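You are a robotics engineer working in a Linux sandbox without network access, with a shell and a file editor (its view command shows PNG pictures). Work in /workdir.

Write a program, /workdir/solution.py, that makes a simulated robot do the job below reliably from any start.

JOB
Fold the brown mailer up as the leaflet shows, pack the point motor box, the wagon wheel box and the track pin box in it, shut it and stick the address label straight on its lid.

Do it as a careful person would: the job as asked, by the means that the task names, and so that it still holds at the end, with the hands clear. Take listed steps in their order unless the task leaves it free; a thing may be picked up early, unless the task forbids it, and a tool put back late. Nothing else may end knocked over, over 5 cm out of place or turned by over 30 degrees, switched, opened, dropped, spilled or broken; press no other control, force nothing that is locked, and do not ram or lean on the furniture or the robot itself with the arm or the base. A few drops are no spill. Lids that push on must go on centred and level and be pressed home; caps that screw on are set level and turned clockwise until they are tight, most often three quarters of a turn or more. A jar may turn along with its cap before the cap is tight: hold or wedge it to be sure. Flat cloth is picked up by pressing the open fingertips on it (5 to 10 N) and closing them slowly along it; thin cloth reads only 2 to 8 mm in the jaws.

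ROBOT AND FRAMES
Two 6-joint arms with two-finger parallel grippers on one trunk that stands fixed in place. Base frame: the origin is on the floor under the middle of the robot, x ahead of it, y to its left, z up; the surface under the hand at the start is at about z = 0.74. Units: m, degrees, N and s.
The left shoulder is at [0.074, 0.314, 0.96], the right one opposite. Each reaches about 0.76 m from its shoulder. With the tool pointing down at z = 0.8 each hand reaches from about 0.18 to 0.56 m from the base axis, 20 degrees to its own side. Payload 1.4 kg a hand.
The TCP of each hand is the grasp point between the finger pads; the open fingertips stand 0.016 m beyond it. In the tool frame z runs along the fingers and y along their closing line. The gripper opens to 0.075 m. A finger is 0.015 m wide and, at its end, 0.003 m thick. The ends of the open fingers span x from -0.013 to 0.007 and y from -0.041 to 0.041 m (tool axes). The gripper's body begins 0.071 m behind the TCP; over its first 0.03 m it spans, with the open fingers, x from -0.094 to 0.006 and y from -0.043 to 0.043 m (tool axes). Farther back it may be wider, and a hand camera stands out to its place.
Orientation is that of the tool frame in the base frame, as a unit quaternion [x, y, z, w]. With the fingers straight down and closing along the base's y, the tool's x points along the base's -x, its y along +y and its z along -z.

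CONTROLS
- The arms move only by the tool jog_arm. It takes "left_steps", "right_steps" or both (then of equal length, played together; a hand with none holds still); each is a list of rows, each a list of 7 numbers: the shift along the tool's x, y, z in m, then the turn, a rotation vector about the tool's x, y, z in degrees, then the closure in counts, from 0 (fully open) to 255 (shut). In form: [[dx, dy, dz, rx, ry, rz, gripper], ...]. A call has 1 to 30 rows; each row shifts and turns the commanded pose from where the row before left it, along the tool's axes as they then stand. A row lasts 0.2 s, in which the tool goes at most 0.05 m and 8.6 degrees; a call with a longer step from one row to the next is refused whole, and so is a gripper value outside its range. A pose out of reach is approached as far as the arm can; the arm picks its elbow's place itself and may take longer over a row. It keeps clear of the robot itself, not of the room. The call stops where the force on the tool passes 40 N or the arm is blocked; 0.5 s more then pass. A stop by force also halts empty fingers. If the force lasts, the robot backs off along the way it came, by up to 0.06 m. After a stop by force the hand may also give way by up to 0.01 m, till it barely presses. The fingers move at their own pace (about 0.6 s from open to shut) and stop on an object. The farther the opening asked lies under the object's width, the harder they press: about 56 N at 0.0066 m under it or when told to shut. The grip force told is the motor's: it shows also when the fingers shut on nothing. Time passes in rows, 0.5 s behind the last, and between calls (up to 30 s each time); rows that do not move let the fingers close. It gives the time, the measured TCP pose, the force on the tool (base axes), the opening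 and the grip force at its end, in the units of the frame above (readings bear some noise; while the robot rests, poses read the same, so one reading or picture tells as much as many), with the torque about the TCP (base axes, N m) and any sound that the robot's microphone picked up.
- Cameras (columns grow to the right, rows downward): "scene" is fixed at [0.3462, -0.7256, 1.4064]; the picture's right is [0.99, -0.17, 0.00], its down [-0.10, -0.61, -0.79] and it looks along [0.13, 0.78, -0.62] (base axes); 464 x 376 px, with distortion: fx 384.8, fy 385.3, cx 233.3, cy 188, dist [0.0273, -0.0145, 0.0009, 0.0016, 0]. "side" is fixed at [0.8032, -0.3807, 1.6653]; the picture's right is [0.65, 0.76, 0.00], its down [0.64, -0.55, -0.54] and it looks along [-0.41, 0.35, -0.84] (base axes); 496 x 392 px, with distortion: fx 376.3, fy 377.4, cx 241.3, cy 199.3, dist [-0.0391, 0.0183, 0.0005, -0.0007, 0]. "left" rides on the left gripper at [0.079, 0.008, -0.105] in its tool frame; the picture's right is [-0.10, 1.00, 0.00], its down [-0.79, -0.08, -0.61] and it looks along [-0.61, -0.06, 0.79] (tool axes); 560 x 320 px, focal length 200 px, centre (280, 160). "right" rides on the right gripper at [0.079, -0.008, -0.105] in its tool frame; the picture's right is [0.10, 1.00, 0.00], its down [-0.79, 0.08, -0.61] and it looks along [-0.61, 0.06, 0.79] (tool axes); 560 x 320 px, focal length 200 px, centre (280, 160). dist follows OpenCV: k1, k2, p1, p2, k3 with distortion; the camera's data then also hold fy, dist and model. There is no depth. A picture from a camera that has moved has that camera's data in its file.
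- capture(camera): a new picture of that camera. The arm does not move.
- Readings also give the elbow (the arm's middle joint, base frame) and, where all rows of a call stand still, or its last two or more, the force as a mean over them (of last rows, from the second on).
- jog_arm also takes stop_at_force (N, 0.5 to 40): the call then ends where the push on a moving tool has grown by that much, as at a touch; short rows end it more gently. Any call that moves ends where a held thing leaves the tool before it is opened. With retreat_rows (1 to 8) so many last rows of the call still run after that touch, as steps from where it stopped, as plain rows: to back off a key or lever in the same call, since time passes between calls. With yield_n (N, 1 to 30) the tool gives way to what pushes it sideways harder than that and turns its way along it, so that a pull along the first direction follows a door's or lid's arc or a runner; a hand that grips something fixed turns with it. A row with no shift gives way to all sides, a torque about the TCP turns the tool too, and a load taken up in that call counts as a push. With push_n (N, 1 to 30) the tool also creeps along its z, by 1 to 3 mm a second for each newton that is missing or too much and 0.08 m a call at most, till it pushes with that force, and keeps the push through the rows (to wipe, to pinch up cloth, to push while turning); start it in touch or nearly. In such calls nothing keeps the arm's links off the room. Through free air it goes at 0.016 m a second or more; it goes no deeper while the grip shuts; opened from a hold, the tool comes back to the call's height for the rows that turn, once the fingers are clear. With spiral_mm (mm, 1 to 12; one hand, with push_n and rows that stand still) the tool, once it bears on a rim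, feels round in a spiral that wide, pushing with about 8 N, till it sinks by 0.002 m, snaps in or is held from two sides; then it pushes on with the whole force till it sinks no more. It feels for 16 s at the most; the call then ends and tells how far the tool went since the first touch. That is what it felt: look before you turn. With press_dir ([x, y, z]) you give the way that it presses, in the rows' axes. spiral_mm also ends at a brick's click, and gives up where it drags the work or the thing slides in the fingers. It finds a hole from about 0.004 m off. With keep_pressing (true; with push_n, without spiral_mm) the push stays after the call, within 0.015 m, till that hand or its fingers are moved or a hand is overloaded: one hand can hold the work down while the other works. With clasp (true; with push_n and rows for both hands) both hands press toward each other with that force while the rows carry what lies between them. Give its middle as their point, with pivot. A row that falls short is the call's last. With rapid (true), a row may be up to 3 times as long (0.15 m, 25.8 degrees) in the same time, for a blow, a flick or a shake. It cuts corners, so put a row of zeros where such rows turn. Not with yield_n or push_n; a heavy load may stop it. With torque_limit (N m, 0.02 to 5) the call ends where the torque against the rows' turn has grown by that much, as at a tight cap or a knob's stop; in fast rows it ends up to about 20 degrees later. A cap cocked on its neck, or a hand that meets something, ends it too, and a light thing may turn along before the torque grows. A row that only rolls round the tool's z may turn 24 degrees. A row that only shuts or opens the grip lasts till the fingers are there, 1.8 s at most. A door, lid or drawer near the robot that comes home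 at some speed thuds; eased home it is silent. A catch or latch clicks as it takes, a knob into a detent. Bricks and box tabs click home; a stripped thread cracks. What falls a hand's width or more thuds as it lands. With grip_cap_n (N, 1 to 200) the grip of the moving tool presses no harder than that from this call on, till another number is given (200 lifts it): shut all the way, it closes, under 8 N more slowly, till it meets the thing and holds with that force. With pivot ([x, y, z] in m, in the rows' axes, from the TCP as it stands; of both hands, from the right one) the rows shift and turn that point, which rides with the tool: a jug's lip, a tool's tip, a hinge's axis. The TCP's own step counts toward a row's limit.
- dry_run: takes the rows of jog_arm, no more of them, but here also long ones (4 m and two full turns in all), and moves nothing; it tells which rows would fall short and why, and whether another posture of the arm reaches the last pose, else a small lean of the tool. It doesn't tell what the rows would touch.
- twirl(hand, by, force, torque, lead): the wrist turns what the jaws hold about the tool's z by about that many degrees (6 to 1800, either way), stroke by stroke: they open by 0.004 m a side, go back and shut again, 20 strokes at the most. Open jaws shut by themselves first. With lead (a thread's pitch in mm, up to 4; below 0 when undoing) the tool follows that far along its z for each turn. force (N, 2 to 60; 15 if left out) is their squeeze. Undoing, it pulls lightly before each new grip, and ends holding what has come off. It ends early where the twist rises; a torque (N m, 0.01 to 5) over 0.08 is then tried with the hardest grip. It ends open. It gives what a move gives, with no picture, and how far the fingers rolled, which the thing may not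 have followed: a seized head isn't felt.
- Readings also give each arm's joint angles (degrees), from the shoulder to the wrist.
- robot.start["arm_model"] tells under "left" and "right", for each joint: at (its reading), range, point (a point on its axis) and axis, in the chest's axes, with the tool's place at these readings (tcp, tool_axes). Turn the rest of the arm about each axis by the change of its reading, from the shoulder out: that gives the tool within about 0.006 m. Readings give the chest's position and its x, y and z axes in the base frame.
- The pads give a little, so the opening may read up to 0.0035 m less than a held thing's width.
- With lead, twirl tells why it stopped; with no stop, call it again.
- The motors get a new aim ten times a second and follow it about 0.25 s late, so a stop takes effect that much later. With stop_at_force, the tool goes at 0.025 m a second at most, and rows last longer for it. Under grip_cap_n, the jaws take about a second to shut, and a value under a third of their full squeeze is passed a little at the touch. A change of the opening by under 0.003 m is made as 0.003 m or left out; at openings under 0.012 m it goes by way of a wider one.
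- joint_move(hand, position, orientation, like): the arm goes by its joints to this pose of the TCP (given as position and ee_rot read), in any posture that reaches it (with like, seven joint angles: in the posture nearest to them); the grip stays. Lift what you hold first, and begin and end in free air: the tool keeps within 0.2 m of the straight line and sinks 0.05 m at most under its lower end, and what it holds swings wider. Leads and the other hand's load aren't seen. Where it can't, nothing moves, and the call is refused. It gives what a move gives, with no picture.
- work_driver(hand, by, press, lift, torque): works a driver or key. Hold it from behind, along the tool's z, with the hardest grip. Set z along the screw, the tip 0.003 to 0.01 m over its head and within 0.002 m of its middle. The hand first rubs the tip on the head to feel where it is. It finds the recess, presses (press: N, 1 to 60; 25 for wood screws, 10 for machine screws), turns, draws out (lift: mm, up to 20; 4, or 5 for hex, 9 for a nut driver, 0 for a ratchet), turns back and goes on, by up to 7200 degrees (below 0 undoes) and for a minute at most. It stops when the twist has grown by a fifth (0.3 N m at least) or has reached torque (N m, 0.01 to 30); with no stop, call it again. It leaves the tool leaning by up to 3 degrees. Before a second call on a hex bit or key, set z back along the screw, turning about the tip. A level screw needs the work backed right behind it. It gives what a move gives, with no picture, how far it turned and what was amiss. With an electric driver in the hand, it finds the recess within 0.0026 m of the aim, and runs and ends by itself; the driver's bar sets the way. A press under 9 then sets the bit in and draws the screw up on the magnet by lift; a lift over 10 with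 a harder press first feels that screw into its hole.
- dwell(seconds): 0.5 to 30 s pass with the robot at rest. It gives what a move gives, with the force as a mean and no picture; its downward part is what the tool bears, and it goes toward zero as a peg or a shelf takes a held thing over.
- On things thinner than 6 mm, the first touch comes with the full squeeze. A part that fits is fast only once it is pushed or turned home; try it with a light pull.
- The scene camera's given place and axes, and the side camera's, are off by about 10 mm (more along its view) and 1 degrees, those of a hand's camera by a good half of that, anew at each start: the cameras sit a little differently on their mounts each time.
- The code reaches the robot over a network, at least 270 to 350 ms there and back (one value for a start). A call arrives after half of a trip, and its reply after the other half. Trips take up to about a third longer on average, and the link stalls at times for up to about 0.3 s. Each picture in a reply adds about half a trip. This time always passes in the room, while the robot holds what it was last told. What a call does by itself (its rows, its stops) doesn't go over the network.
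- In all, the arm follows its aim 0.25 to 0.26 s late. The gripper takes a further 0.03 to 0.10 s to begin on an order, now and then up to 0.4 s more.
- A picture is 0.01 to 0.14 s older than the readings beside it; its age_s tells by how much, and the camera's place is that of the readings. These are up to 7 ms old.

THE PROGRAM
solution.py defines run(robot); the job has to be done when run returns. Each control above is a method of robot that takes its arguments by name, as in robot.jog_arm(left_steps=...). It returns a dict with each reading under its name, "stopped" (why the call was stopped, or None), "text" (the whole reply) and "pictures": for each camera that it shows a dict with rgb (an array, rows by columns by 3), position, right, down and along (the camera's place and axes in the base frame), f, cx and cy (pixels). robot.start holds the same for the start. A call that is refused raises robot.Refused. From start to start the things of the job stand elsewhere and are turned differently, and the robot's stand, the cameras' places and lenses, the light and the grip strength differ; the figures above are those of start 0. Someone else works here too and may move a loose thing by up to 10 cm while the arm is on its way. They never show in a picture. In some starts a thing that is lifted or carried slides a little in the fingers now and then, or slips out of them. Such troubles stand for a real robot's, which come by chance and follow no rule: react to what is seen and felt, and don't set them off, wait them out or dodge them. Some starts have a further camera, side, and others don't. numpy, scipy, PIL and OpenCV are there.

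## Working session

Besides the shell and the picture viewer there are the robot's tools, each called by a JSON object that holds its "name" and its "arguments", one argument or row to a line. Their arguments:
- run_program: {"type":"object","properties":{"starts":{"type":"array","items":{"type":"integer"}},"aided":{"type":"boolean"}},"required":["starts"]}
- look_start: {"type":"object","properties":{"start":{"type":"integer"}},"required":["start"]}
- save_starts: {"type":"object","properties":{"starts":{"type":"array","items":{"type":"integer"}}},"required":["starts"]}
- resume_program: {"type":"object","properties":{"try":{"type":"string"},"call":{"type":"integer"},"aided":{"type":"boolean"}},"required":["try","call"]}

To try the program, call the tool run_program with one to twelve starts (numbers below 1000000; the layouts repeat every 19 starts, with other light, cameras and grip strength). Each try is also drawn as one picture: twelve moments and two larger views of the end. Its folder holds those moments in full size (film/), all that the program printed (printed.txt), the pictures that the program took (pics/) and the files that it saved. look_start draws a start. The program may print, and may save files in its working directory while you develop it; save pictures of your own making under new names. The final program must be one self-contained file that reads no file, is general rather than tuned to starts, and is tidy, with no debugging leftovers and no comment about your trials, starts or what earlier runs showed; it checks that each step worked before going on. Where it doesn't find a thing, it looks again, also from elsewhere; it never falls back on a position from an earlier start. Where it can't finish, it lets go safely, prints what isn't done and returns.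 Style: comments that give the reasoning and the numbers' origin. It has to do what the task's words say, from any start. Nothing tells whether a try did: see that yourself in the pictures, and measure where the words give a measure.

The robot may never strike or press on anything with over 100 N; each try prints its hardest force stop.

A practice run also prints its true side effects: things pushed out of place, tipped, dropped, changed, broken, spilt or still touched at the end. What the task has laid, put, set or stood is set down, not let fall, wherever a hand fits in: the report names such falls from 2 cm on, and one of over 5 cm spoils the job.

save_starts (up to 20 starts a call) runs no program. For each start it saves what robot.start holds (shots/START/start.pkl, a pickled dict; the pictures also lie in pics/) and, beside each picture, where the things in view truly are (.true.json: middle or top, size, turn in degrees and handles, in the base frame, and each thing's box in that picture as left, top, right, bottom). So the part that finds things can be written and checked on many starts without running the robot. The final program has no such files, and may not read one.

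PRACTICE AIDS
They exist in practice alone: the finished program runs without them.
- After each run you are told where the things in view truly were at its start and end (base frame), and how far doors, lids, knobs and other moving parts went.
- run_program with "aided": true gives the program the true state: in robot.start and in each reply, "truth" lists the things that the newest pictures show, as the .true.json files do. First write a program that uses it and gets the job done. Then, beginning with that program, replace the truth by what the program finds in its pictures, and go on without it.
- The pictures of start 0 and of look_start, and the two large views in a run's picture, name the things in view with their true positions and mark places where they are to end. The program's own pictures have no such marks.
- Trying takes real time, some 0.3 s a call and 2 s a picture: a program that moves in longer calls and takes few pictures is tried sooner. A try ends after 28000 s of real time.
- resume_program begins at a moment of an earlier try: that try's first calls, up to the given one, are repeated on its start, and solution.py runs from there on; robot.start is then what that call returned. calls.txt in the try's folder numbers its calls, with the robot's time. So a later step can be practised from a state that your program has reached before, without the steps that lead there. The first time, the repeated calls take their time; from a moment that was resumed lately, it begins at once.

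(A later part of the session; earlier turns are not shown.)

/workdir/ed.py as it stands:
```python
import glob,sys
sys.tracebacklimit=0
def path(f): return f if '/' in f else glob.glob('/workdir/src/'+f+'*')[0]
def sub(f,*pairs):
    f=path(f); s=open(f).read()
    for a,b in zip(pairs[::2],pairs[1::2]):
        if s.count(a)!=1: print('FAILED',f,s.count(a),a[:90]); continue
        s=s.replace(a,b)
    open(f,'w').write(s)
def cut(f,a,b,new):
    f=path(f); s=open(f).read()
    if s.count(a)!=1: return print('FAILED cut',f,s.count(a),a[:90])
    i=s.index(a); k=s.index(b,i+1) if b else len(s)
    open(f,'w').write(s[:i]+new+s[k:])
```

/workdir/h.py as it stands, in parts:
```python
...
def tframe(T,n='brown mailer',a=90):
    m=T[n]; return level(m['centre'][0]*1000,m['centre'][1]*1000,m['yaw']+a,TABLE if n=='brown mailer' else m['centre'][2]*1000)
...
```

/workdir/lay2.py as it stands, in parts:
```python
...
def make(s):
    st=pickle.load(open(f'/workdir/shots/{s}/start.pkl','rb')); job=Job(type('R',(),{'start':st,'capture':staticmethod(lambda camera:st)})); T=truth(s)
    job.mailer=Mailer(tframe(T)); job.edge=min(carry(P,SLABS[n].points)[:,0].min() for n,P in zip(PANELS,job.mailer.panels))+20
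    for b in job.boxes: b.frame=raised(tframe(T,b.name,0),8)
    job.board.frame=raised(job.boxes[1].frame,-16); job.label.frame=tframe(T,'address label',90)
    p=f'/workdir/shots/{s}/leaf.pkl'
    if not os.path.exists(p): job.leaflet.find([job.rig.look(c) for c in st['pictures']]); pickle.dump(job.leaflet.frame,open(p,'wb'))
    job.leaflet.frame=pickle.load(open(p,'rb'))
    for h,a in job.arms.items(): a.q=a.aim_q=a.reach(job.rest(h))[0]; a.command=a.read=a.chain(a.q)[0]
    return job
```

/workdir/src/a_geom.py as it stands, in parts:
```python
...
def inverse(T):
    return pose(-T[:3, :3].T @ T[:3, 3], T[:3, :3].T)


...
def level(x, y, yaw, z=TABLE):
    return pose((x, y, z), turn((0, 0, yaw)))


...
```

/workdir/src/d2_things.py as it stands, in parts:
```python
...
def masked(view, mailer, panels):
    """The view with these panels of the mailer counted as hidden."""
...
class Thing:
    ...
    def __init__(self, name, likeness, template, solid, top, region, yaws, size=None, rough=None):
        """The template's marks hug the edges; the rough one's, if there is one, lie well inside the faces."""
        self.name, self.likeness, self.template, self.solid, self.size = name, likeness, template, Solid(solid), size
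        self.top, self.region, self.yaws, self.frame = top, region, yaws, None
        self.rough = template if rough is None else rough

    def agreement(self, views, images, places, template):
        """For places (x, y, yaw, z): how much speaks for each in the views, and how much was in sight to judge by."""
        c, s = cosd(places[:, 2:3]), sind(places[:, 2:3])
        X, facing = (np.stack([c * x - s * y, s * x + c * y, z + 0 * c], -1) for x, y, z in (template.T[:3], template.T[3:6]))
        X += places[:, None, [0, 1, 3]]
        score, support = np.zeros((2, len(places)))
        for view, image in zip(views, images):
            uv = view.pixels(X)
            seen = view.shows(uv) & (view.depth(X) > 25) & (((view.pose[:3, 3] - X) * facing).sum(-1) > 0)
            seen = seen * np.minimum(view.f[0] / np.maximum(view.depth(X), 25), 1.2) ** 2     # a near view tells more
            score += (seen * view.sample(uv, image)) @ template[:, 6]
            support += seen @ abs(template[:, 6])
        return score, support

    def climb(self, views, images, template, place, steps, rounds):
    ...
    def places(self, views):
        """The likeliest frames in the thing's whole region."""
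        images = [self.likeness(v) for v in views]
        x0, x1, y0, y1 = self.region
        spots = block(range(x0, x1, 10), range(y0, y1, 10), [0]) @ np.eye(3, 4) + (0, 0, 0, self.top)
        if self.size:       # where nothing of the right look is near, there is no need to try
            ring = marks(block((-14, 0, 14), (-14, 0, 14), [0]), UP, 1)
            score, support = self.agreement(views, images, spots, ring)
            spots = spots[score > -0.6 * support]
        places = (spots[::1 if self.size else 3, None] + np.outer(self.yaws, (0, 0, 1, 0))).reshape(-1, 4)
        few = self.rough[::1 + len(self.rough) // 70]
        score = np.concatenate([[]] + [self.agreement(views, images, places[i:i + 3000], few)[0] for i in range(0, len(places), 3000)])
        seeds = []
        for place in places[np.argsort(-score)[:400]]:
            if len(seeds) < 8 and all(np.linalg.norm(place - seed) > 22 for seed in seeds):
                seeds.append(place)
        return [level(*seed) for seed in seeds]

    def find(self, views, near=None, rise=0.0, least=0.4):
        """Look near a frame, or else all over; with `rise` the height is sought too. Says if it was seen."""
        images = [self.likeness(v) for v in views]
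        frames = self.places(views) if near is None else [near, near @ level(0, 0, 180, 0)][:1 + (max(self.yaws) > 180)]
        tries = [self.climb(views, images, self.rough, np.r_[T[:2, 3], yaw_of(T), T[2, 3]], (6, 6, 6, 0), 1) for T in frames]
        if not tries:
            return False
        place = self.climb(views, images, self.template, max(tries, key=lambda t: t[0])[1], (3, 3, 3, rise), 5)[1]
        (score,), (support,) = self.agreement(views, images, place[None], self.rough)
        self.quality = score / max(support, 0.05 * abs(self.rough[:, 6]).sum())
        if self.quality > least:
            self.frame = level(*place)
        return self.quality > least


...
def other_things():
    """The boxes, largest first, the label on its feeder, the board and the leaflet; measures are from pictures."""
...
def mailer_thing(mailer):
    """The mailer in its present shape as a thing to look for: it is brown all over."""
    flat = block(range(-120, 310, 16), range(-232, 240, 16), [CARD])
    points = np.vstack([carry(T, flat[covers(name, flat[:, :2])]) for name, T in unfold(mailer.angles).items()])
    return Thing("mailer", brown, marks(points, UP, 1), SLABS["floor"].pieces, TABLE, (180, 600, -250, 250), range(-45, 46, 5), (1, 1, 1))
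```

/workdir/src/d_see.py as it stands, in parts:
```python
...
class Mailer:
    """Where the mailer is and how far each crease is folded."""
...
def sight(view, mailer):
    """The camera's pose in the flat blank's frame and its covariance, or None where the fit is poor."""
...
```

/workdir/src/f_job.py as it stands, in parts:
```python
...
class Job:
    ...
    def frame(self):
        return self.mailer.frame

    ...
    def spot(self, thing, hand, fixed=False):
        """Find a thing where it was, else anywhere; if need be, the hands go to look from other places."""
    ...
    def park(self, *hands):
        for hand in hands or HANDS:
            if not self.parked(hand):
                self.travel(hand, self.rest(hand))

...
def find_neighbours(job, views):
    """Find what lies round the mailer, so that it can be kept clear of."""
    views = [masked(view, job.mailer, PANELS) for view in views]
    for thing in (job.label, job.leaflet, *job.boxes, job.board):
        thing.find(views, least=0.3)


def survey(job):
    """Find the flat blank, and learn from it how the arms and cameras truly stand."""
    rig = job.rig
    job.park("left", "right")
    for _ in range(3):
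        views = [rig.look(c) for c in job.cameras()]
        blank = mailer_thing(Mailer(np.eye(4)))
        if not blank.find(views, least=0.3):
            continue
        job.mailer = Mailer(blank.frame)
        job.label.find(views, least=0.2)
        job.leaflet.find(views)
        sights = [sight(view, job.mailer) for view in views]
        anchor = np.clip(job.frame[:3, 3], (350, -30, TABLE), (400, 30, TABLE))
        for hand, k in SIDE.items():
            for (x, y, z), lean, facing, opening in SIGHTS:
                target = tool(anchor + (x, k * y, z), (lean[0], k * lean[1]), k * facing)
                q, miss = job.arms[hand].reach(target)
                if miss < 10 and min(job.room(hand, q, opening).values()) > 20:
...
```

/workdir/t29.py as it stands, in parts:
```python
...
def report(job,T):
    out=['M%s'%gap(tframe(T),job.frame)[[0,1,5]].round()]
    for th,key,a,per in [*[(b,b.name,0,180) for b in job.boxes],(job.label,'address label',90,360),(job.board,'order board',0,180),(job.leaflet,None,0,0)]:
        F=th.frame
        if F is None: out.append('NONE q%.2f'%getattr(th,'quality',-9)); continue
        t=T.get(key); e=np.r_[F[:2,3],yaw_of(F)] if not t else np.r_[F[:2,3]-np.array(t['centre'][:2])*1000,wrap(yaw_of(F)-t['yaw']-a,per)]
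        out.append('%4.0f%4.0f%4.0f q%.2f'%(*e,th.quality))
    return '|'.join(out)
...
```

```bash
cd /workdir && cat > e1.py <<'E'
from ed import *
sub('d2_','''        self.rough = template if rough is None else rough
''','''        self.rough, self.least = (template, 0.4) if rough is None else (rough, 0.58)    # the share that must agree
''','''how much speaks for each in the views, and how much was in sight to judge by."""''','''how much more speaks for each than for a chance likeness, and how much was in sight."""''',
'''        return score, support
''','''        return score - 0.6 * self.least * support, support
''','''score > -0.6 * support]''','''score > -0.85 * support]''',
'''    def find(self, views, near=None, rise=0.0, least=0.4):''','''    def find(self, views, near=None, rise=0.0, lenient=False):''',
'''        self.quality = score / max(support, 0.05 * abs(self.rough[:, 6]).sum())
        if self.quality > least:
            self.frame = level(*place)
        return self.quality > least
''','''        self.quality = (score + 0.6 * self.least * support) / max(support, 0.05 * abs(self.rough[:, 6]).sum())
        seen = self.quality > self.least - 0.1 * lenient
        if seen:
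            self.frame = level(*place)
        return seen
''')
sub('f_job','''    for thing in (job.label, job.leaflet, *job.boxes, job.board):
        thing.find(views, least=0.3)
''','''    for thing in (job.leaflet, *job.boxes, job.board):
        thing.find(views, lenient=True)
    job.spot(job.label, "right", fixed=True)
    job.park()
''','blank.find(views, least=0.3)','blank.find(views, lenient=True)','job.label.find(views, least=0.2)','job.label.find(views, lenient=True)')
E
python3 e1.py; grep -n "least=0\.\|\.find(" src/*.py | cut -c1-140; cat > t1.py <<'E'
from h import *
import glob
for d in sorted(glob.glob('runs/09*_start*/survey.pkl')):
    vs,M,T=pickle.load(open(d,'rb')); G=M.frame@inverse(tframe(T)); L=G@tframe(T,'address label'); o=[d[5:16]]
    vm=[masked(v,M,PANELS) for v in vs]; raw=[copy(v) for v in vs[:4] if 1]
    for v in raw: v.pose=v.raw
    for name,S in (('fixed',[v for v in vs if not v.hand]),('raw',raw)):
        lab=other_things()[1]; lab.least=.58; ok=lab.find(S,lenient=name=='raw'); o.append(f'{name} {lab.quality:.2f} {gap(L,lab.frame)[[0,1,5]].round() if ok else None}')
    bs,_,board,leaf=other_things()
    for t in bs+[board,leaf]:
        ok=t.find([v for v in vm if v.good],lenient=True); n={'board':'order board'}.get(t.name,t.name)
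        o.append(f'{t.quality:.2f}'+(f'({np.linalg.norm(gap(G@tframe(T,n,0),t.frame)[:2]):.0f})' if ok and n in T else '' if ok else 'X'))
    b=mailer_thing(Mailer(np.eye(4))); b.find(raw,lenient=True); o.append(f'M{b.quality:.2f}({np.linalg.norm(gap(M.frame,b.frame)[:2]):.0f})')
    print(*o)
E
python3 t1.py
```

```text
src/f_job.py:89:        if thing.frame is not None and thing.find(views, thing.frame, rise=0 if fixed else 2):
src/f_job.py:100:            if thing.find(views):
src/f_job.py:311:        thing.find(views, lenient=True)
src/f_job.py:323:        if not blank.find(views, lenient=True):
src/f_job.py:326:        job.label.find(views, lenient=True)
src/f_job.py:327:        job.leaflet.find(views)
src/i_pack.py:69:    if box.find([rig.look("left")], held, rise=2):
src/k_label.py:82:    return stuck.frame if stuck.find(views, job.frame @ PLACE) else None
090_start20 fixed 0.84 [3. 0. 1.] raw 0.48 None 0.27X 0.48(17) 0.68(2) 0.79(2) 0.79 M0.82(7)
090_start21 fixed 0.80 [ 2. -3. -1.] raw 0.50 [-235.  -55.  -42.] 0.30(7) 0.41(20) 0.55(2) 0.80(2) 0.85 M0.73(14)
090_start22 fixed 0.80 [ 5. -1. -0.] raw 0.67 [14. 13.  4.] 0.35(15) 0.39(15) 0.58(5) 0.71(4) 0.81 M0.86(18)
090_start23 fixed 0.87 [-7. -2.  2.] raw 0.60 [ -49. -256.  -74.] 0.60(5) 0.70(3) 0.68(4) 0.69(4) 0.81 M0.73(25)
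090_start24 fixed 0.72 [ 3. -1. -0.] raw 0.46 None 0.59(3) 0.69(2) 0.73(1) 0.75(1) 0.72 M0.65(27)
090_start26 fixed 0.73 [ 2. -3. -1.] raw 0.76 [-15.  -3.  -4.] 0.37(35) 0.62(2) 0.65(4) 0.76(2) 0.81 M0.92(13)
091_start20 fixed 0.83 [3. 0. 1.] raw 0.52 [-2.  4. -3.] 0.27X 0.50(15) 0.68(2) 0.80(3) 0.78 M0.82(10)
091_start21 fixed 0.80 [ 2. -2. -1.] raw 0.50 [-215.  -54.  -42.] 0.28X 0.42(20) 0.55(3) 0.80(2) 0.85 M0.73(20)
091_start22 fixed 0.81 [ 4. -1. -0.] raw 0.67 [5. 7. 3.] 0.36(15) 0.39(15) 0.39(4) 0.72(4) 0.82 M0.85(10)
091_start23 fixed 0.87 [-8. -1.  1.] raw 0.63 [ -49. -259.  -69.] 0.61(4) 0.69(3) 0.68(4) 0.69(4) 0.82 M0.74(30)
091_start24 fixed 0.71 [ 3. -2. -0.] raw 0.46 None 0.59(3) 0.69(2) 0.72(1) 0.75(1) 0.74 M0.66(10)
091_start26 fixed 0.73 [ 2. -2. -0.] raw 0.74 [-5. -1. -3.] 0.37(35) 0.63(1) 0.65(3) 0.76(3) 0.84 M0.92(5)
091_start27 fixed 0.71 [-0. -3. -1.] raw 0.57 [  -7. -283.  -65.] 0.34(26) 0.49(20) 0.61(3) 0.84(4) 0.78 M0.77(2)
091_start28 fixed 0.89 [-14.  -2.  -3.] raw 0.52 [ 4. -0. -2.] 0.47(6) 0.52(17) 0.65(3) 0.81(2) 0.81 M0.89(16)
091_start30 fixed 0.75 [ 3.  1. -1.] raw 0.49 [  9. -18.  -0.] 0.33(2) 0.61(4) 0.65(3) 0.76(4) 0.81 M0.88(7)
091_start31 fixed 0.70 [ 1. -2. -1.] raw 0.73 [-11.   1.   1.] 0.61(4) 0.64(2) 0.66(4) 0.75(4) 0.82 M0.80(10)
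091_start32 fixed 0.87 [-12.  -2.   2.] raw 0.44 None 0.62(5) 0.73(3) 0.67(3) 0.73(4) 0.76 M0.80(16)
```

```bash
cd /workdir; ls; wc -l src/*.py; cat mk build
```

```text
__pycache__
build
cal0.pkl
data.py
dev.py
dr.py
e1.py
ed.py
exp_front.py
fing.py
flat.py
h.py
kin.py
lay.py
lay2.py
mk
mkc.py
ops.py
ov
pics
pv.py
runs
shots
show.sh
sl
solution.py
src
src_old
start0
t1.py
t10.py
t11.py
t12.py
t13.py
t14.py
t15.py
t16.py
t17.py
t18.py
t19.py
t2.py
t20.py
t21.py
t22.py
t23.py
t24.py
t25.py
t26.py
t27.py
t28.py
t29.py
t3.py
t30.py
t31.py
t32.py
t33.py
t34.py
t35.py
t36.py
t4.py
t5.py
t6.py
t7.py
t8.py
t9.py
tools.py
tr.py
units.py
v
   210 src/a_geom.py
   400 src/b_arm.py
    58 src/c_mailer.py
   165 src/d2_things.py
   344 src/d_see.py
   112 src/e_room.py
   352 src/f_job.py
   346 src/g_tray.py
   198 src/h_sides.py
   114 src/i_pack.py
   212 src/j_close.py
   115 src/k_label.py
    21 src/l_run.py
  2647 total
#!/usr/bin/env python3
"""mk 'body' | mk RUN_START:tag 'body' [RUN_START:tag 'body' ...]   ('>stage' in a body runs all stages from there on)"""
import sys,re
ST=['survey','fold_ends','fold_sides','pack','close','stick_label']
a=sys.argv[1:]; a=['',a[0]] if len(a)==1 else a
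s="import os; os.environ['OPENBLAS_NUM_THREADS']='1'\nimport sys; sys.path.insert(0,'/workdir')\nimport h as H\nfrom h import *\ncv2.setNumThreads(1)\n"; cases=[]
for i,(ck,body) in enumerate(zip(a[::2],a[1::2])):
    body=re.sub(r'>(\w+)(?:\.\.(\w+))?$',lambda m:'\n'.join(f'{x}(job)' for x in ST[ST.index(m[1]):ST.index(m[2] or ST[-1])+1]),body)
    s+=f"def body{i}(job):\n"+''.join('    '+l+'\n' for l in body.split('\n')); p=None
    if ck:
        d,t=ck.split(':'); p=f"/workdir/runs/{d.replace('_','_start')}/ck_{t}.pkl"
        print(d,[l[:22] for l in open(p.rsplit('/',1)[0]+'/log.txt') if l.startswith('CHECK '+t+' ')])
    cases.append(f"({p!r},body{i})")
open('/workdir/solution.py','w').write(s+f"def run(robot): pick(robot,[{','.join(cases)}])\n")
#!/usr/bin/env python3
import glob,re
s=''.join(open(f).read() for f in sorted(glob.glob('/workdir/src/*.py')))
s=''.join(l for l in s.splitlines(True) if not re.search(r'\bB_(LOG|MARK)\(|\.dbg\b',l))
compile(s,'solution.py','exec'); open('/workdir/solution.py','w').write(s); print(len(s.splitlines()),'lines')
```

```bash
cd /workdir; cat src/a_geom.py src/b_arm.py
```

```text
import re
from copy import copy
from functools import cache
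from itertools import product

import cv2
import numpy as np
from scipy.sparse.csgraph import dijkstra
from scipy.spatial import ConvexHull
from scipy.spatial.transform import Rotation

# Lengths are in mm and angles in degrees unless a name says otherwise; poses are 4 x 4 matrices.
TABLE = 740.0                       # height of the table top, from the task
HANDS = ("left", "right")
SIDE = {"left": 1, "right": -1}     # sign of y on each hand's own side
UP = np.array([0.0, 0.0, 1.0])


class Trouble(Exception):
    """A step did not work."""


class Defeat(Exception):
    """A step did not work however often it was tried."""


# ---------------------------------------------------------------- poses

def unit(v):
    v = np.asarray(v, float)
    return v / np.maximum(np.linalg.norm(v, axis=-1, keepdims=True), 1e-12)


def turn(vector):
    """Rotation matrix of a rotation vector in degrees."""
    return cv2.Rodrigues(np.radians(np.asarray(vector, float)))[0]


def turn_of(R):
    """Rotation vector, in degrees, of a rotation matrix."""
    return np.degrees(cv2.Rodrigues(np.ascontiguousarray(R[:3, :3]))[0][:, 0])


def cross(a, b):
    """Like np.cross, which is slow on small arrays."""
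    a, b = np.asarray(a), np.asarray(b)
    return a[..., [1, 2, 0]] * b[..., [2, 0, 1]] - a[..., [2, 0, 1]] * b[..., [1, 2, 0]]


def pose(p=(0, 0, 0), R=np.eye(3)):
    T = np.eye(4)
    T[:3, :3], T[:3, 3] = R, p
    return T


def shift(x):
    """Pose of three shifts and a rotation vector."""
    return pose(x[:3], turn(x[3:6]))


def about(point, axis, angle):
    R = turn(np.multiply(axis, angle))
    return pose(point - R @ point, R)


def inverse(T):
    return pose(-T[:3, :3].T @ T[:3, 3], T[:3, :3].T)


def carry(T, points):
    return np.asarray(points, float) @ T[:3, :3].T + T[:3, 3]


def gap(A, B):
    """Shift and turn (outer axes) that lead from pose A to pose B."""
    return np.r_[B[:3, 3] - A[:3, 3], turn_of(B[:3, :3] @ A[:3, :3].T)]


def between(A, B, t):
    d = gap(A, B) * t
    return pose(A[:3, 3] + d[:3], turn(d[3:]) @ A[:3, :3])


def level(x, y, yaw, z=TABLE):
    return pose((x, y, z), turn((0, 0, yaw)))


def yaw_of(T):
    return np.degrees(np.arctan2(T[1, 0], T[0, 0]))


def wrap(angle, period=360.0):
    return (angle + period / 2) % period - period / 2


def sind(a):
    return np.sin(np.radians(a))


def cosd(a):
    return np.cos(np.radians(a))


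def slopes(f, x, step=0.02):
    """Value and Jacobian of f at x, by forward differences."""
    y = f(x)
    return y, np.stack([(f(x + step * e) - y) / step for e in np.eye(len(x))], -1)


# ---------------------------------------------------------------- solids

def block(x, y, z):
    return np.array([(a, b, c) for a in x for b in y for c in z], float)


class Solid:
    """Convex pieces, kept as their faces' planes and as points along their edges."""

    def __init__(self, pieces, spacing=7.0):
        self.pieces, planes, points = pieces, [], []
        for piece in pieces:
            hull = ConvexHull(piece)
            planes.append(np.unique(hull.equations.round(4), axis=0))
            for face, plane, others in zip(hull.simplices, hull.equations, hull.neighbors):
                for k in range(3):
                    a, b = face[k - 1], face[k - 2]
                    if plane[:3] @ hull.equations[others[k], :3] < 0.99:
                        a, b = piece[min(a, b)], piece[max(a, b)]
                        points.append(np.linspace(a, b, 2 + int(np.linalg.norm(b - a) / spacing)))
        self.planes, self.firsts = np.vstack(planes), np.cumsum([0] + [len(p) for p in planes[:-1]])
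        self.points = np.unique(np.vstack(points).round(1), axis=0)
        self.middle = (self.points.min(0) + self.points.max(0)) / 2
        self.radius = np.linalg.norm(self.points - self.middle, axis=1).max()

    def distance(self, points):
        """A lower bound on each point's distance, exact in front of a face; below zero inside."""
        return np.maximum.reduceat(self.planes[:, :3] @ points.T + self.planes[:, 3:], self.firsts).min(0)


def clearance(a, A, b, B):
    """Room between the solids a and b at the poses A and B."""
    T = inverse(B) @ A
    far = np.linalg.norm(carry(T, a.middle) - b.middle) - a.radius - b.radius
    if far > 25:
        return far
    return min(b.distance(carry(T, a.points)).min(), a.distance(carry(inverse(T), b.points)).min())


# ---------------------------------------------------------------- cameras

class View:
    """One picture with its lens and the camera's pose (x right, y down, z along)."""

    def __init__(self, picture):
        self.rgb = np.asarray(picture["rgb"], np.uint8)
        axes = np.array([picture["right"], picture["down"], picture["along"]], float).T
        self.told = pose(np.multiply(picture["position"], 1000), Rotation.from_matrix(axes).as_matrix())
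        self.pose = self.told
        self.f = np.array([picture["f"], picture.get("fy", picture["f"])], float)
        self.centre = np.array([picture["cx"], picture["cy"]], float)
        self.dist = np.asarray(picture.get("dist", np.zeros(5)), float)
        self.smooth = cv2.GaussianBlur(self.rgb.astype(np.float32), (0, 0), 0.7)
        self.hidden = np.zeros(self.rgb.shape[:2], np.uint8)   # pixels that the robot covers
        self.hand = None

    def balance(self, grey):
        """Note, as logarithms, how much redder, bluer and brighter each pixel is than the table's grey."""
        self.even = (self.smooth + 3) * np.exp(-np.float32(grey))
        r, g, b = np.moveaxis(np.log(self.even), -1, 0)
        self.red, self.blue, self.light = r - g, b - g, g

    def table_grey(self):
        """The table's colour under this camera's cast: most of the top is bare, and the rest is mostly redder."""
        top = block(range(300, 650, 10), range(-500, 500, 10), [TABLE])
        colours = np.log(self.sample(self.pixels(top[self.sees(top)])[None])[0] + 3)
        redness = colours[:, 0] - colours[:, 2]
        return np.median(colours[abs(redness - np.percentile(redness, 25)) < 0.06], axis=0)

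    def pixels(self, points, camera=None):
        q = carry(inverse(self.pose if camera is None else camera), points)
        n = q[..., :2] / np.maximum(q[..., 2:], 1.0)
        if self.dist.any():
            k1, k2, p1, p2, k3 = self.dist[:5]
            x, y = n[..., 0], n[..., 1]
            r2 = np.minimum(x * x + y * y, 1.5)    # the polynomial folds back far outside the picture
            k = 1 + r2 * (k1 + r2 * (k2 + r2 * k3))
            n = np.stack([x * k + 2 * p1 * x * y + p2 * (r2 + 2 * x * x),
                          y * k + p1 * (r2 + 2 * y * y) + 2 * p2 * x * y], -1)
        return n * self.f + self.centre

    def depth(self, points):
        return (np.asarray(points, float) - self.pose[:3, 3]) @ self.pose[:3, 2]

    def sample(self, uv, image=None):
        uv = np.clip(uv, -1e4, 1e4).astype(np.float32)
        flat = uv.reshape(-1, uv.shape[-2], 2)
        image = self.smooth if image is None else image
        out = cv2.remap(image, flat[..., 0], flat[..., 1], cv2.INTER_LINEAR, borderMode=cv2.BORDER_REPLICATE)
        return out.reshape(uv.shape[:-1] + image.shape[2:])

    def shows(self, uv, margin=2):
        """Which of these pixels lie in the picture and are not covered by the robot."""
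        h, w = self.hidden.shape
        inside = (uv[..., 0] > margin) & (uv[..., 0] < w - 1 - margin)
        inside &= (uv[..., 1] > margin) & (uv[..., 1] < h - 1 - margin)
        ij = np.clip(np.round(uv), 0, [w - 1, h - 1]).astype(int)
        return inside & (self.hidden[ij[..., 1], ij[..., 0]] == 0)

    def sees(self, points):
        return (self.depth(points) > 25) & self.shows(self.pixels(points))


# ---------------------------------------------------------------- the arms

JOINTS = [0, 1, 3, 4, 5, 6]         # the third of the seven readings is no joint
TIP = np.array([3.0, 0.0, 16.0])    # middle of the shut fingertips' end, in the tool frame
OPEN = 75.0

# A finger as its own camera sees it (x, thickness, z): tip, kink and shoulder on the straight
# edge that faces the camera, then two points of the sloping edge behind.
FINGER = np.array([[7.7, 1.6, 10.6], [7.7, 6.3, -15.5], [7.6, 23.9, -57.5], [-1.7, -1.1, 13.6], [-36.8, 0.4, -26.1]])

# What the readings leave out, six numbers each: joint offsets, sag per N m of weight, shift and
# turn of the arm's foot, shift and turn of the camera's mount. The spreads follow the task's text.
ERROR_SPREAD = np.array([1.5, 1.5, 1.5, 1.5, 1.5, 1.5, 0.01, 0.1, 0.2, 1.0, 1.0, 1.0,
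                         10, 10, 6, 1, 1, 1, 5, 5, 5, 0.5, 0.5, 0.5])


# Degrees that each joint lags its command per N m of load, as the force readings give it.
GIVE = np.array([0.2, 0.14, 0.15, 2.4, 2.7, 3.5])


def hand_parts(opening):
    """The hand as convex pieces in the tool frame: fingers, body, motor, camera stalk, camera."""
    parts = []
    for s in (1, -1):
        end = [(8, 0, 16), (-2, 0, 16), (8, 2, 16), (-2, 2, 16)]
        kink = [(8, 0, -13), (-27, 0, -13), (8, 6.5, -13), (-27, 4, -13)]
        root = [(8, 0, -56), (-66, 0, -56), (8, 24, -56), (-66, 20, -56)]
        foot = [(8, 0, -72), (-92, 0, -72), (8, 25, -72), (-92, 25, -72)]
        for a, b in ((end, kink), (kink, root), (root, foot)):
            parts.append((np.array(a + b, float) + (0, opening / 2, 0)) * (1, s, 1))
    ring = [(-44 + 30 * cosd(a), 30 * sind(a), z) for a in range(0, 360, 45) for z in (-101, -200)]
    return parts + [block((-94, 8), (-45, 45), (-101, -66)), np.array(ring),
                    block((-20, 85), (-6, 6), (-122, -108)), block((70, 102), (-20, 20), (-130, -98))]


@cache
def hand_solids(opening):
    """Fingers and the rest of the hand; openings come in whole mm."""
    parts = hand_parts(opening)
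    return Solid(parts[:6]), Solid(parts[6:], 12)


class Arm:
    """One arm: its kinematics as read, and the errors that turn a reading into the true pose."""

    def __init__(self, name, start):
        self.name, self.side = name, SIDE[name]
        model, chest = start["arm_model"][name], np.array(start["chest position"]) * 1000
        self.axes = unit(np.array(model["axis"])[JOINTS])
        self.points = np.array(model["point"])[JOINTS] * 1000 + chest
        self.at = np.array(model["at"], float)[JOINTS]
        self.limits = np.array(model["range"], float)[JOINTS]
        tool_axes = Rotation.from_matrix(np.array(model["tool_axes"]).T).as_matrix()
        self.tool = pose(np.array(model["tcp"]) * 1000 + chest, tool_axes)
        self.lens = inverse(self.tool) @ View(start["pictures"][name]).told
        self.twists = np.zeros((6, 4, 4))
        self.twists[:, :3, :3] = cross(np.eye(3), self.axes[:, None])
        self.twists[:, :3, 3] = cross(self.points, self.axes)
        self.errors = np.zeros(24)
        self.trim = np.eye(4)       # what the last look or touch added; it holds near that posture only
        self.load = None            # a carried thing's solid and its pose in the tool frame
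        self.take(start)
        self.command, self.aim_q = self.read, self.q
        self.bias = np.eye(4)       # by so much the robot's command differs from the one noted here
        self.grip = self.opening

    def take(self, reply):
        """Note the readings of a reply."""
        n = self.name
        self.q = np.array(reply[n + "_joint angles"], float)[JOINTS]
        self.read = pose(np.array(reply[n + "_position"]) * 1000, self.chain(self.q)[0][:3, :3])
        self.force = np.array(reply.get(n + "_mean force", reply[n + "_ft_force"]), float)
        self.opening = reply[n + "_gripper_width"] * 1000
        self.squeeze = reply[n + "_grasp_force"]

    def recount(self, command, q):
        """Count the next rows from this pose, whatever the robot has been told so far."""
        self.bias = self.bias @ self.command @ inverse(command)
        self.command, self.aim_q = command, q

    def unbias(self):
        """Before a long move through free air, where the reading is near the command: a bias holds only where it was found."""
        sent = self.bias @ self.command
        off = np.linalg.norm(gap(sent, self.read).reshape(2, 3), axis=1)
        B_LOG("      bias", 10 - (off[0] > 9 or off[1] > 3), self.name, gap(sent, self.read).round(), self.force.round())
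        self.command, self.aim_q, self.bias = sent if (off < (9, 3)).all() else self.read, self.q, np.eye(4)

    def chain(self, q):
        """Tool pose, joint axes and points on them at the joint angles q."""
        angles = (q - self.at)[:, None, None]
        T = np.eye(4) + sind(angles) * self.twists + (1 - cosd(angles)) * self.twists @ self.twists
        for k in range(1, 6):
            T[k] = T[k - 1] @ T[k]
        R = T[:, :3, :3]
        return T[5] @ self.tool, (R @ self.axes[..., None])[..., 0], (R @ self.points[..., None])[..., 0] + T[:, :3, 3]

    def weight(self, q):
        """Torque of the links' weight on each joint, with rough masses for an arm of this size."""
        T, axes, at = self.chain(q)
        middles = np.array([at[0], (at[1] + at[2]) / 2, (at[2] + at[3]) / 2, at[4], at[5], carry(T, (-35, 0, -110))])
        newtons = np.triu(np.tile([0, 14.0, 10.0, 4.5, 4.0, 7.0], (6, 1)))
        levers = (newtons @ middles - newtons.sum(1)[:, None] * at) / 1000
        return (cross(levers, -UP) * axes).sum(1)

    def true(self, q, errors=None, weight=None):
        e = self.errors if errors is None else errors
        weight = self.weight(q) if weight is None else weight
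        foot = pose(self.points[0]) @ shift(e[12:18]) @ pose(-self.points[0])
        return self.trim @ foot @ self.chain(q + e[:6] + e[6:12] * weight)[0]

    def mount(self, errors=None):
        e = self.errors if errors is None else errors
        return pose(TIP, turn(e[21:24])) @ pose(e[18:21] - TIP) @ self.lens    # turned about the tips, which it sees

    def now(self):
        """True tool pose; the position reading is finer than the joint readings, so it is kept."""
        T = self.true(self.q)
        T[:3, 3] += self.read[:3, 3] - self.chain(self.q)[0][:3, 3]
        return T

    def solve(self, target, q):
        """Joint readings that bring the tool truly to the target, and what is then still amiss (mm)."""
        q, scale = np.array(q, float), np.r_[1, 1, 1, 3, 3, 3]   # a degree counts like 3 mm
        for _ in range(40):
            miss = gap(self.true(q), target) * scale
            if miss @ miss < 0.003:
                break
            T, axes, at = self.chain(q)
            J = np.r_[cross(axes, T[:3, 3] - at).T * np.pi / 180, 3 * axes.T]
            free = np.ones(6, bool)
            for _ in range(2):      # a joint at its end drops out, the others make up for it
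                step = np.linalg.solve((J * free).T @ (J * free) + 0.003 * np.eye(6), (J * free).T @ miss)
                free &= (q + step > self.low() - 1e-6) | (q > self.low() + 0.01)
                free &= (q + step < self.high() + 1e-6) | (q < self.high() - 0.01)
            before, q = q, np.clip(q + step * min(1, 25 / max(abs(step).max(), 1e-9)), self.low(), self.high())
            if abs(q - before).max() < 0.003:
                break
        return q, np.linalg.norm(miss)

    def low(self):
        return np.maximum(self.limits[:, 0] + 1.5, [-180, -90, 22, -90, 0, -180])   # the elbow is straight at 14

    def high(self):
        return self.limits[:, 1] - (1.5, 1.5, 1.5, 5, 1.5, 1.5)      # the wrist needs a command beyond its reading

    def reach(self, target):
        """Like solve, from a seed that faces the target."""
        way = target[:2, 3] - self.points[0, :2]
        first = -self.side * np.degrees(np.arctan2(way[1], way[0]))
        return min((self.solve(target, [first, 40, 70, 55, 90, roll]) for roll in (-60, 60)), key=lambda r: r[1])

    def pressing(self, target, force, on=TIP):
        """The command under which the tool stands at the target and presses there with this force (N)."""
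        q = self.solve(target, self.aim_q)[0]
        T, axes, at = self.chain(q)
        torque = cross(axes, (carry(T, on) - at) / 1000) @ force
        return target @ inverse(T) @ self.chain(q + GIVE * torque)[0]

    def links(self, q):
        """The links from the shoulder to the wrist as a string of balls: their middles and radii."""
        T, _, at = self.chain(q)
        ends = [*at[1:5], carry(T, (-44, 0, -167))]
        return (np.vstack([np.linspace(a, b, n) for a, b, n in zip(ends, ends[1:], (8, 9, 3, 3))]),
                np.repeat([45, 48, 38, 36], (8, 9, 3, 3)))

    def shape(self, q=None, opening=None):
        """The whole arm as convex pieces in the base frame."""
        q = self.q if q is None else q
        T, _, at = self.chain(q)
        true = self.true(q)
        parts = [carry(true, p) for p in hand_parts(self.opening if opening is None else opening)]
        ball = np.r_[np.eye(3), -np.eye(3), block((-.58, .58), (-.58, .58), (-.58, .58))]
        wrist = carry(T, (-44, 0, -167))
        for a, b, radius in ((at[0], at[1], 55), (at[1], at[2], 50), (at[2], at[3], 62), (at[3], at[4], 48), (at[4], wrist, 48)):
            parts.append(np.r_[a + radius * ball, b + radius * ball] + true[:3, 3] - T[:3, 3])
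        return parts


def tool(point, lean=(0, 0), facing=0.0, on=TIP):
    """Tool pose with its point `on` at `point`.

    The fingers hang down with the camera behind them, are turned by `facing` about the vertical,
    and then leant so that they point toward the level vector `lean` by as many degrees as it is long.
    """
    R = turn((lean[1], -lean[0], 0)) @ turn((0, 0, facing)) @ np.diag([-1.0, 1.0, -1.0])
    return pose(np.asarray(point, float) - R @ np.asarray(on, float), R)


def fork(point, roll=0.0, pitch=0.0, facing=0.0, on=TIP):
    """Like tool, but pitched forward within the jaws' plane, then rolled to the left, then turned."""
    R = turn((0, 0, facing)) @ turn((roll, 0, 0)) @ turn((0, -pitch, 0)) @ np.diag([-1.0, 1.0, -1.0])
    return pose(np.asarray(point, float) - R @ np.asarray(on, float), R)


def astride(point, along, camera):
    """Tool pose with the fingertips at `point`, the fingers `along` and the camera on that side of them."""
    z = unit(along)
    y = unit(cross(z, np.asarray(camera, float)))
    R = np.array([cross(y, z), y, z]).T
    return pose(np.asarray(point, float) - R @ TIP, R)


def raised(T, height):
    return pose((0, 0, height)) @ T


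def withdrawn(T, distance):
    return T @ pose((0, 0, -distance))


def shortfall(note):
    """By how many mm a move has fallen short, from the robot's note on it."""
    return 1000 * max(map(float, re.findall(r"short by ([\d.]+) m", str(note))), default=1)


class Rig:
    """Moves the hands through true poses and takes pictures."""

    def __init__(self, robot):
        self.robot = robot
        self.arms = {h: Arm(h, robot.start) for h in HANDS}
        self.fixed = {c: np.zeros(6) for c in ("scene", "side") if c in robot.start["pictures"]}
        self.reply, self.greys = robot.start, {}
        self.clicks = 0

    def note(self, reply):
        self.reply = reply
        self.clicks += str(reply.get("heard")).count("click")
        for arm in self.arms.values():
            arm.take(reply)
        return reply

    def look(self, camera):
        view = View(self.robot.capture(camera=camera)["pictures"][camera])
        view.name = camera
        if camera in self.arms:
            arm = self.arms[camera]
            view.hand, view.q, view.opening = camera, arm.q, arm.opening
            view.rest = inverse(arm.chain(arm.q)[0]) @ view.told @ inverse(arm.lens)    # what the joint readings round off
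            view.pose = arm.true(arm.q) @ view.rest @ arm.mount()
        else:
            view.pose = view.told @ shift(self.fixed[camera])
        for arm in self.arms.values():
            for part in arm.shape()[:8 if arm.name == camera else None]:
                cover(view, part)
        cover(view, STAND.pieces[0])
        view.hidden = cv2.dilate(view.hidden, np.ones((7, 7), np.uint8))
        if camera not in self.greys:
            self.greys[camera] = view.table_grey()
        view.balance(self.greys[camera])
        return view

    def play(self, paths, may_stop=False, **options):
        """Run paths of (joint readings, opening), one entry a row; returns why it stopped, if it did and may."""
        count = max(map(len, paths.values()))
        paths = {hand: path + path[-1:] * (count - len(path)) for hand, path in paths.items()}
        holding = any(arm.grip < arm.opening - 1 and arm.opening > 1 for arm in map(self.arms.get, paths))
        rows = {}
        for hand, path in paths.items():
            arm = self.arms[hand]
            poses = [arm.command] + [arm.chain(q)[0] for q, _ in path[:30]]
            steps = [inverse(a) @ b for a, b in zip(poses, poses[1:])]
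            rows[hand + "_steps"] = [[*map(float, step[:3, 3] / 1000), *map(float, turn_of(step)),
                                      int(round(255 * (1 - np.clip(opening / OPEN, 0, 1))))] for step, (_, opening) in zip(steps, path)]
        reply = self.note(self.robot.jog_arm(**rows, **options))
        stopped, done = reply["stopped"] or next((k for k in reply if "out of reach" in k), None), min(count, 30)
        for hand, path in paths.items():
            arm = self.arms[hand]
            arm.aim_q, arm.grip = path[done - 1]
            arm.command = arm.chain(arm.aim_q)[0]
            if reply["stopped"]:
                arm.command, arm.aim_q, arm.bias = arm.read, arm.q, np.eye(4)
            elif stopped and hand in stopped and shortfall(reply[stopped]) > 3:
                arm.recount(arm.read, arm.q)
        if stopped and not reply["stopped"]:
            # The plans stay within the joints' ranges, so falling short is mostly a matter of some mm.
            stopped = None if "at its end" in str(reply[stopped]) or shortfall(reply[stopped]) < 9 else stopped
        if stopped and "left the tool" in stopped and not holding:
            # Card that has brushed both pads counts as held, so this stop is a false alarm.
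            done, stopped = int(re.search(r"row (\d+)", stopped)[1]) - 1, None
            paths = {hand: self.thin(self.arms[hand], path[done:done + 1]) + path[done + 1:] for hand, path in paths.items()}
            done = 0
        if stopped and not may_stop:
            raise Trouble(f"the move was stopped: {stopped}")
        if stopped or done == count:
            return stopped
        return self.play({hand: path[done:] for hand, path in paths.items()}, may_stop, **options)

    def plan(self, hand, keys, speed=120.0, spin=36.0, on=TIP, slack=6.0):
        """Rows that lead the point `on` in straight lines through the keys: poses or (pose, opening)."""
        arm = self.arms[hand]
        q, opening, at = arm.aim_q, arm.grip, arm.true(arm.aim_q) @ pose(on)
        path = []
        for key in keys:
            target, wanted = key if isinstance(key, tuple) else (key, opening)
            target = target @ pose(on)
            d = gap(at, target)
            count = int(np.ceil(max(np.linalg.norm(d[:3]) / min(speed, 200), np.linalg.norm(d[3:]) / spin, 0.01) * 5 - 0.01))
            for i in range(1, count + 1):
                q, miss = arm.solve(between(at, target, i / count) @ pose(-on), q)
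                path.append((q, opening + (wanted - opening) * i / count))
            if miss > slack:
                raise Trouble(f"the {hand} hand cannot reach {np.round(target[:3, 3])}, by {miss:.0f} mm")
            at, opening = target, wanted
        return self.thin(arm, path)

    @staticmethod
    def thin(arm, path):
        """Split rows that exceed the allowed 50 mm or 8.6 degrees, or swing a joint faster than it follows."""
        out, at, q0 = [], arm.command, arm.aim_q
        for q, opening in path:
            for count in range(max(int(np.ceil((abs(q - q0) / (12, 12, 12, 9, 9, 12)).max())), 1), 200):
                steps = [q0 + (q - q0) * i / count for i in range(1, count + 1)]
                poses = [at] + [arm.chain(step)[0] for step in steps]
                gaps = np.array([gap(a, b) for a, b in zip(poses, poses[1:])]).reshape(-1, 2, 3)
                if (np.linalg.norm(gaps, axis=2) < (48, 8.3)).all():
                    break
            out += [(step, opening) for step in steps]
            at, q0 = poses[-1], q
        return out

    def go(self, hand, *keys, speed=120.0, on=TIP, slack=6.0, **options):
        return self.play({hand: self.plan(hand, keys, speed, on=on, slack=slack)}, **options)

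    def both(self, keys, speed, slack=6.0):
        """Move both hands through their keys so that they begin and end together."""
        paths = {hand: self.plan(hand, mine, speed, slack=slack) for hand, mine in keys.items()}
        count = max(map(len, paths.values()))
        return self.play({hand: [path[i * len(path) // count] for i in range(count)] for hand, path in paths.items()})

    def wait(self, seconds):
        self.note(self.robot.dwell(seconds=seconds))

    def bear(self, hand, force):
        """Lower or raise the command until the hand bears down with this force; it takes about 3 N a mm."""
        arm = self.arms[hand]
        for attempt in range(8):
            miss = force - arm.force[2]
            B_LOG("      bear", 10 * (attempt < 3), force, arm.force, arm.now()[2, 3])
            if abs(miss) < (1 + 0.12 * force) * max(1, attempt / 3):
                return
            self.go(hand, raised(arm.true(arm.aim_q), -np.clip(miss / 3, -4, 4)), speed=25, slack=15)
        raise Trouble(f"the {hand} hand feels nothing to bear on")

    def touch(self, hand, target, on=TIP, force=6.0):
        """Set the point `on` down where the target has it touch, and take the height felt for the true one."""
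        arm = self.arms[hand]
        self.go(hand, arm.pressing(target, -force * UP, on), speed=25, on=on, slack=15)
        self.bear(hand, force)
        error = carry(target, on)[2] - carry(arm.now(), on)[2]
        arm.trim = raised(arm.trim, error)
        q = arm.solve(arm.pressing(arm.now(), -arm.force[2] * UP, on), arm.q)[0]
        arm.recount(arm.chain(q)[0], q)
        return error

    def skim(self, hand, target):
        """Go to a pose close over the table, whose height the fingertips feel first."""
        tips = block((-2, 8), np.outer((-0.5, 0.5), self.arms[hand].grip + np.array([0, 4])).ravel(), [16])
        lowest = min(tips, key=lambda tip: carry(target, tip)[2])
        height = carry(target, lowest)[2] - TABLE
        if height < 7:
            self.go(hand, raised(target, 4 - height), speed=50)
            self.touch(hand, raised(target, -height), lowest, 4)
        self.go(hand, raised(target, max(0.8 - height, 0)), speed=50)
        self.settle(hand)

    def settle(self, hand, within=0.8, tries=3):
        """In free air, take out what the joints' friction has left between command and reading."""
        arm = self.arms[hand]
        wanted, q = arm.chain(arm.aim_q)[0], arm.aim_q
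        for _ in range(tries):
            miss = gap(arm.read @ pose(TIP), wanted @ pose(TIP))
            if np.linalg.norm(miss[:3]) < within and np.linalg.norm(miss[3:]) < 1:
                break
            if np.linalg.norm(arm.force) > 5:      # it is in touch after all, and would only press harder
                break
            arm.recount(arm.read, arm.q)
            self.play({hand: self.thin(arm, [(q, arm.grip)])})

    def grasp(self, hand, opening, **options):
        return self.play({hand: [(self.arms[hand].aim_q, opening)]}, **options)

    def pinch(self, hand, least, most, **options):
        """Shut the jaws and check by their opening that they hold what they should."""
        self.grasp(hand, 0, **options)
        if not least <= self.arms[hand].opening <= most:
            raise Trouble(f"the {hand} hand has shut to {self.arms[hand].opening:.0f} mm, not on what it should hold")


def cover(view, part):
    """Mark the pixels that a convex piece covers; what lies behind the lens is cut off first."""
    depth = view.depth(part) - 5
    ahead, behind = part[depth > 0], part[depth <= 0]
    if len(ahead):
        t = (depth[depth > 0][:, None] / (depth[depth > 0][:, None] - depth[depth <= 0][None]))[..., None]
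        cut = (ahead[:, None] + t * (behind[None] - ahead[:, None])).reshape(-1, 3)
        uv = np.clip(view.pixels(np.r_[ahead, cut]), -2e4, 2e4)
        cv2.fillConvexPoly(view.hidden, cv2.convexHull(np.round(uv).astype(np.int32)), 1)
```

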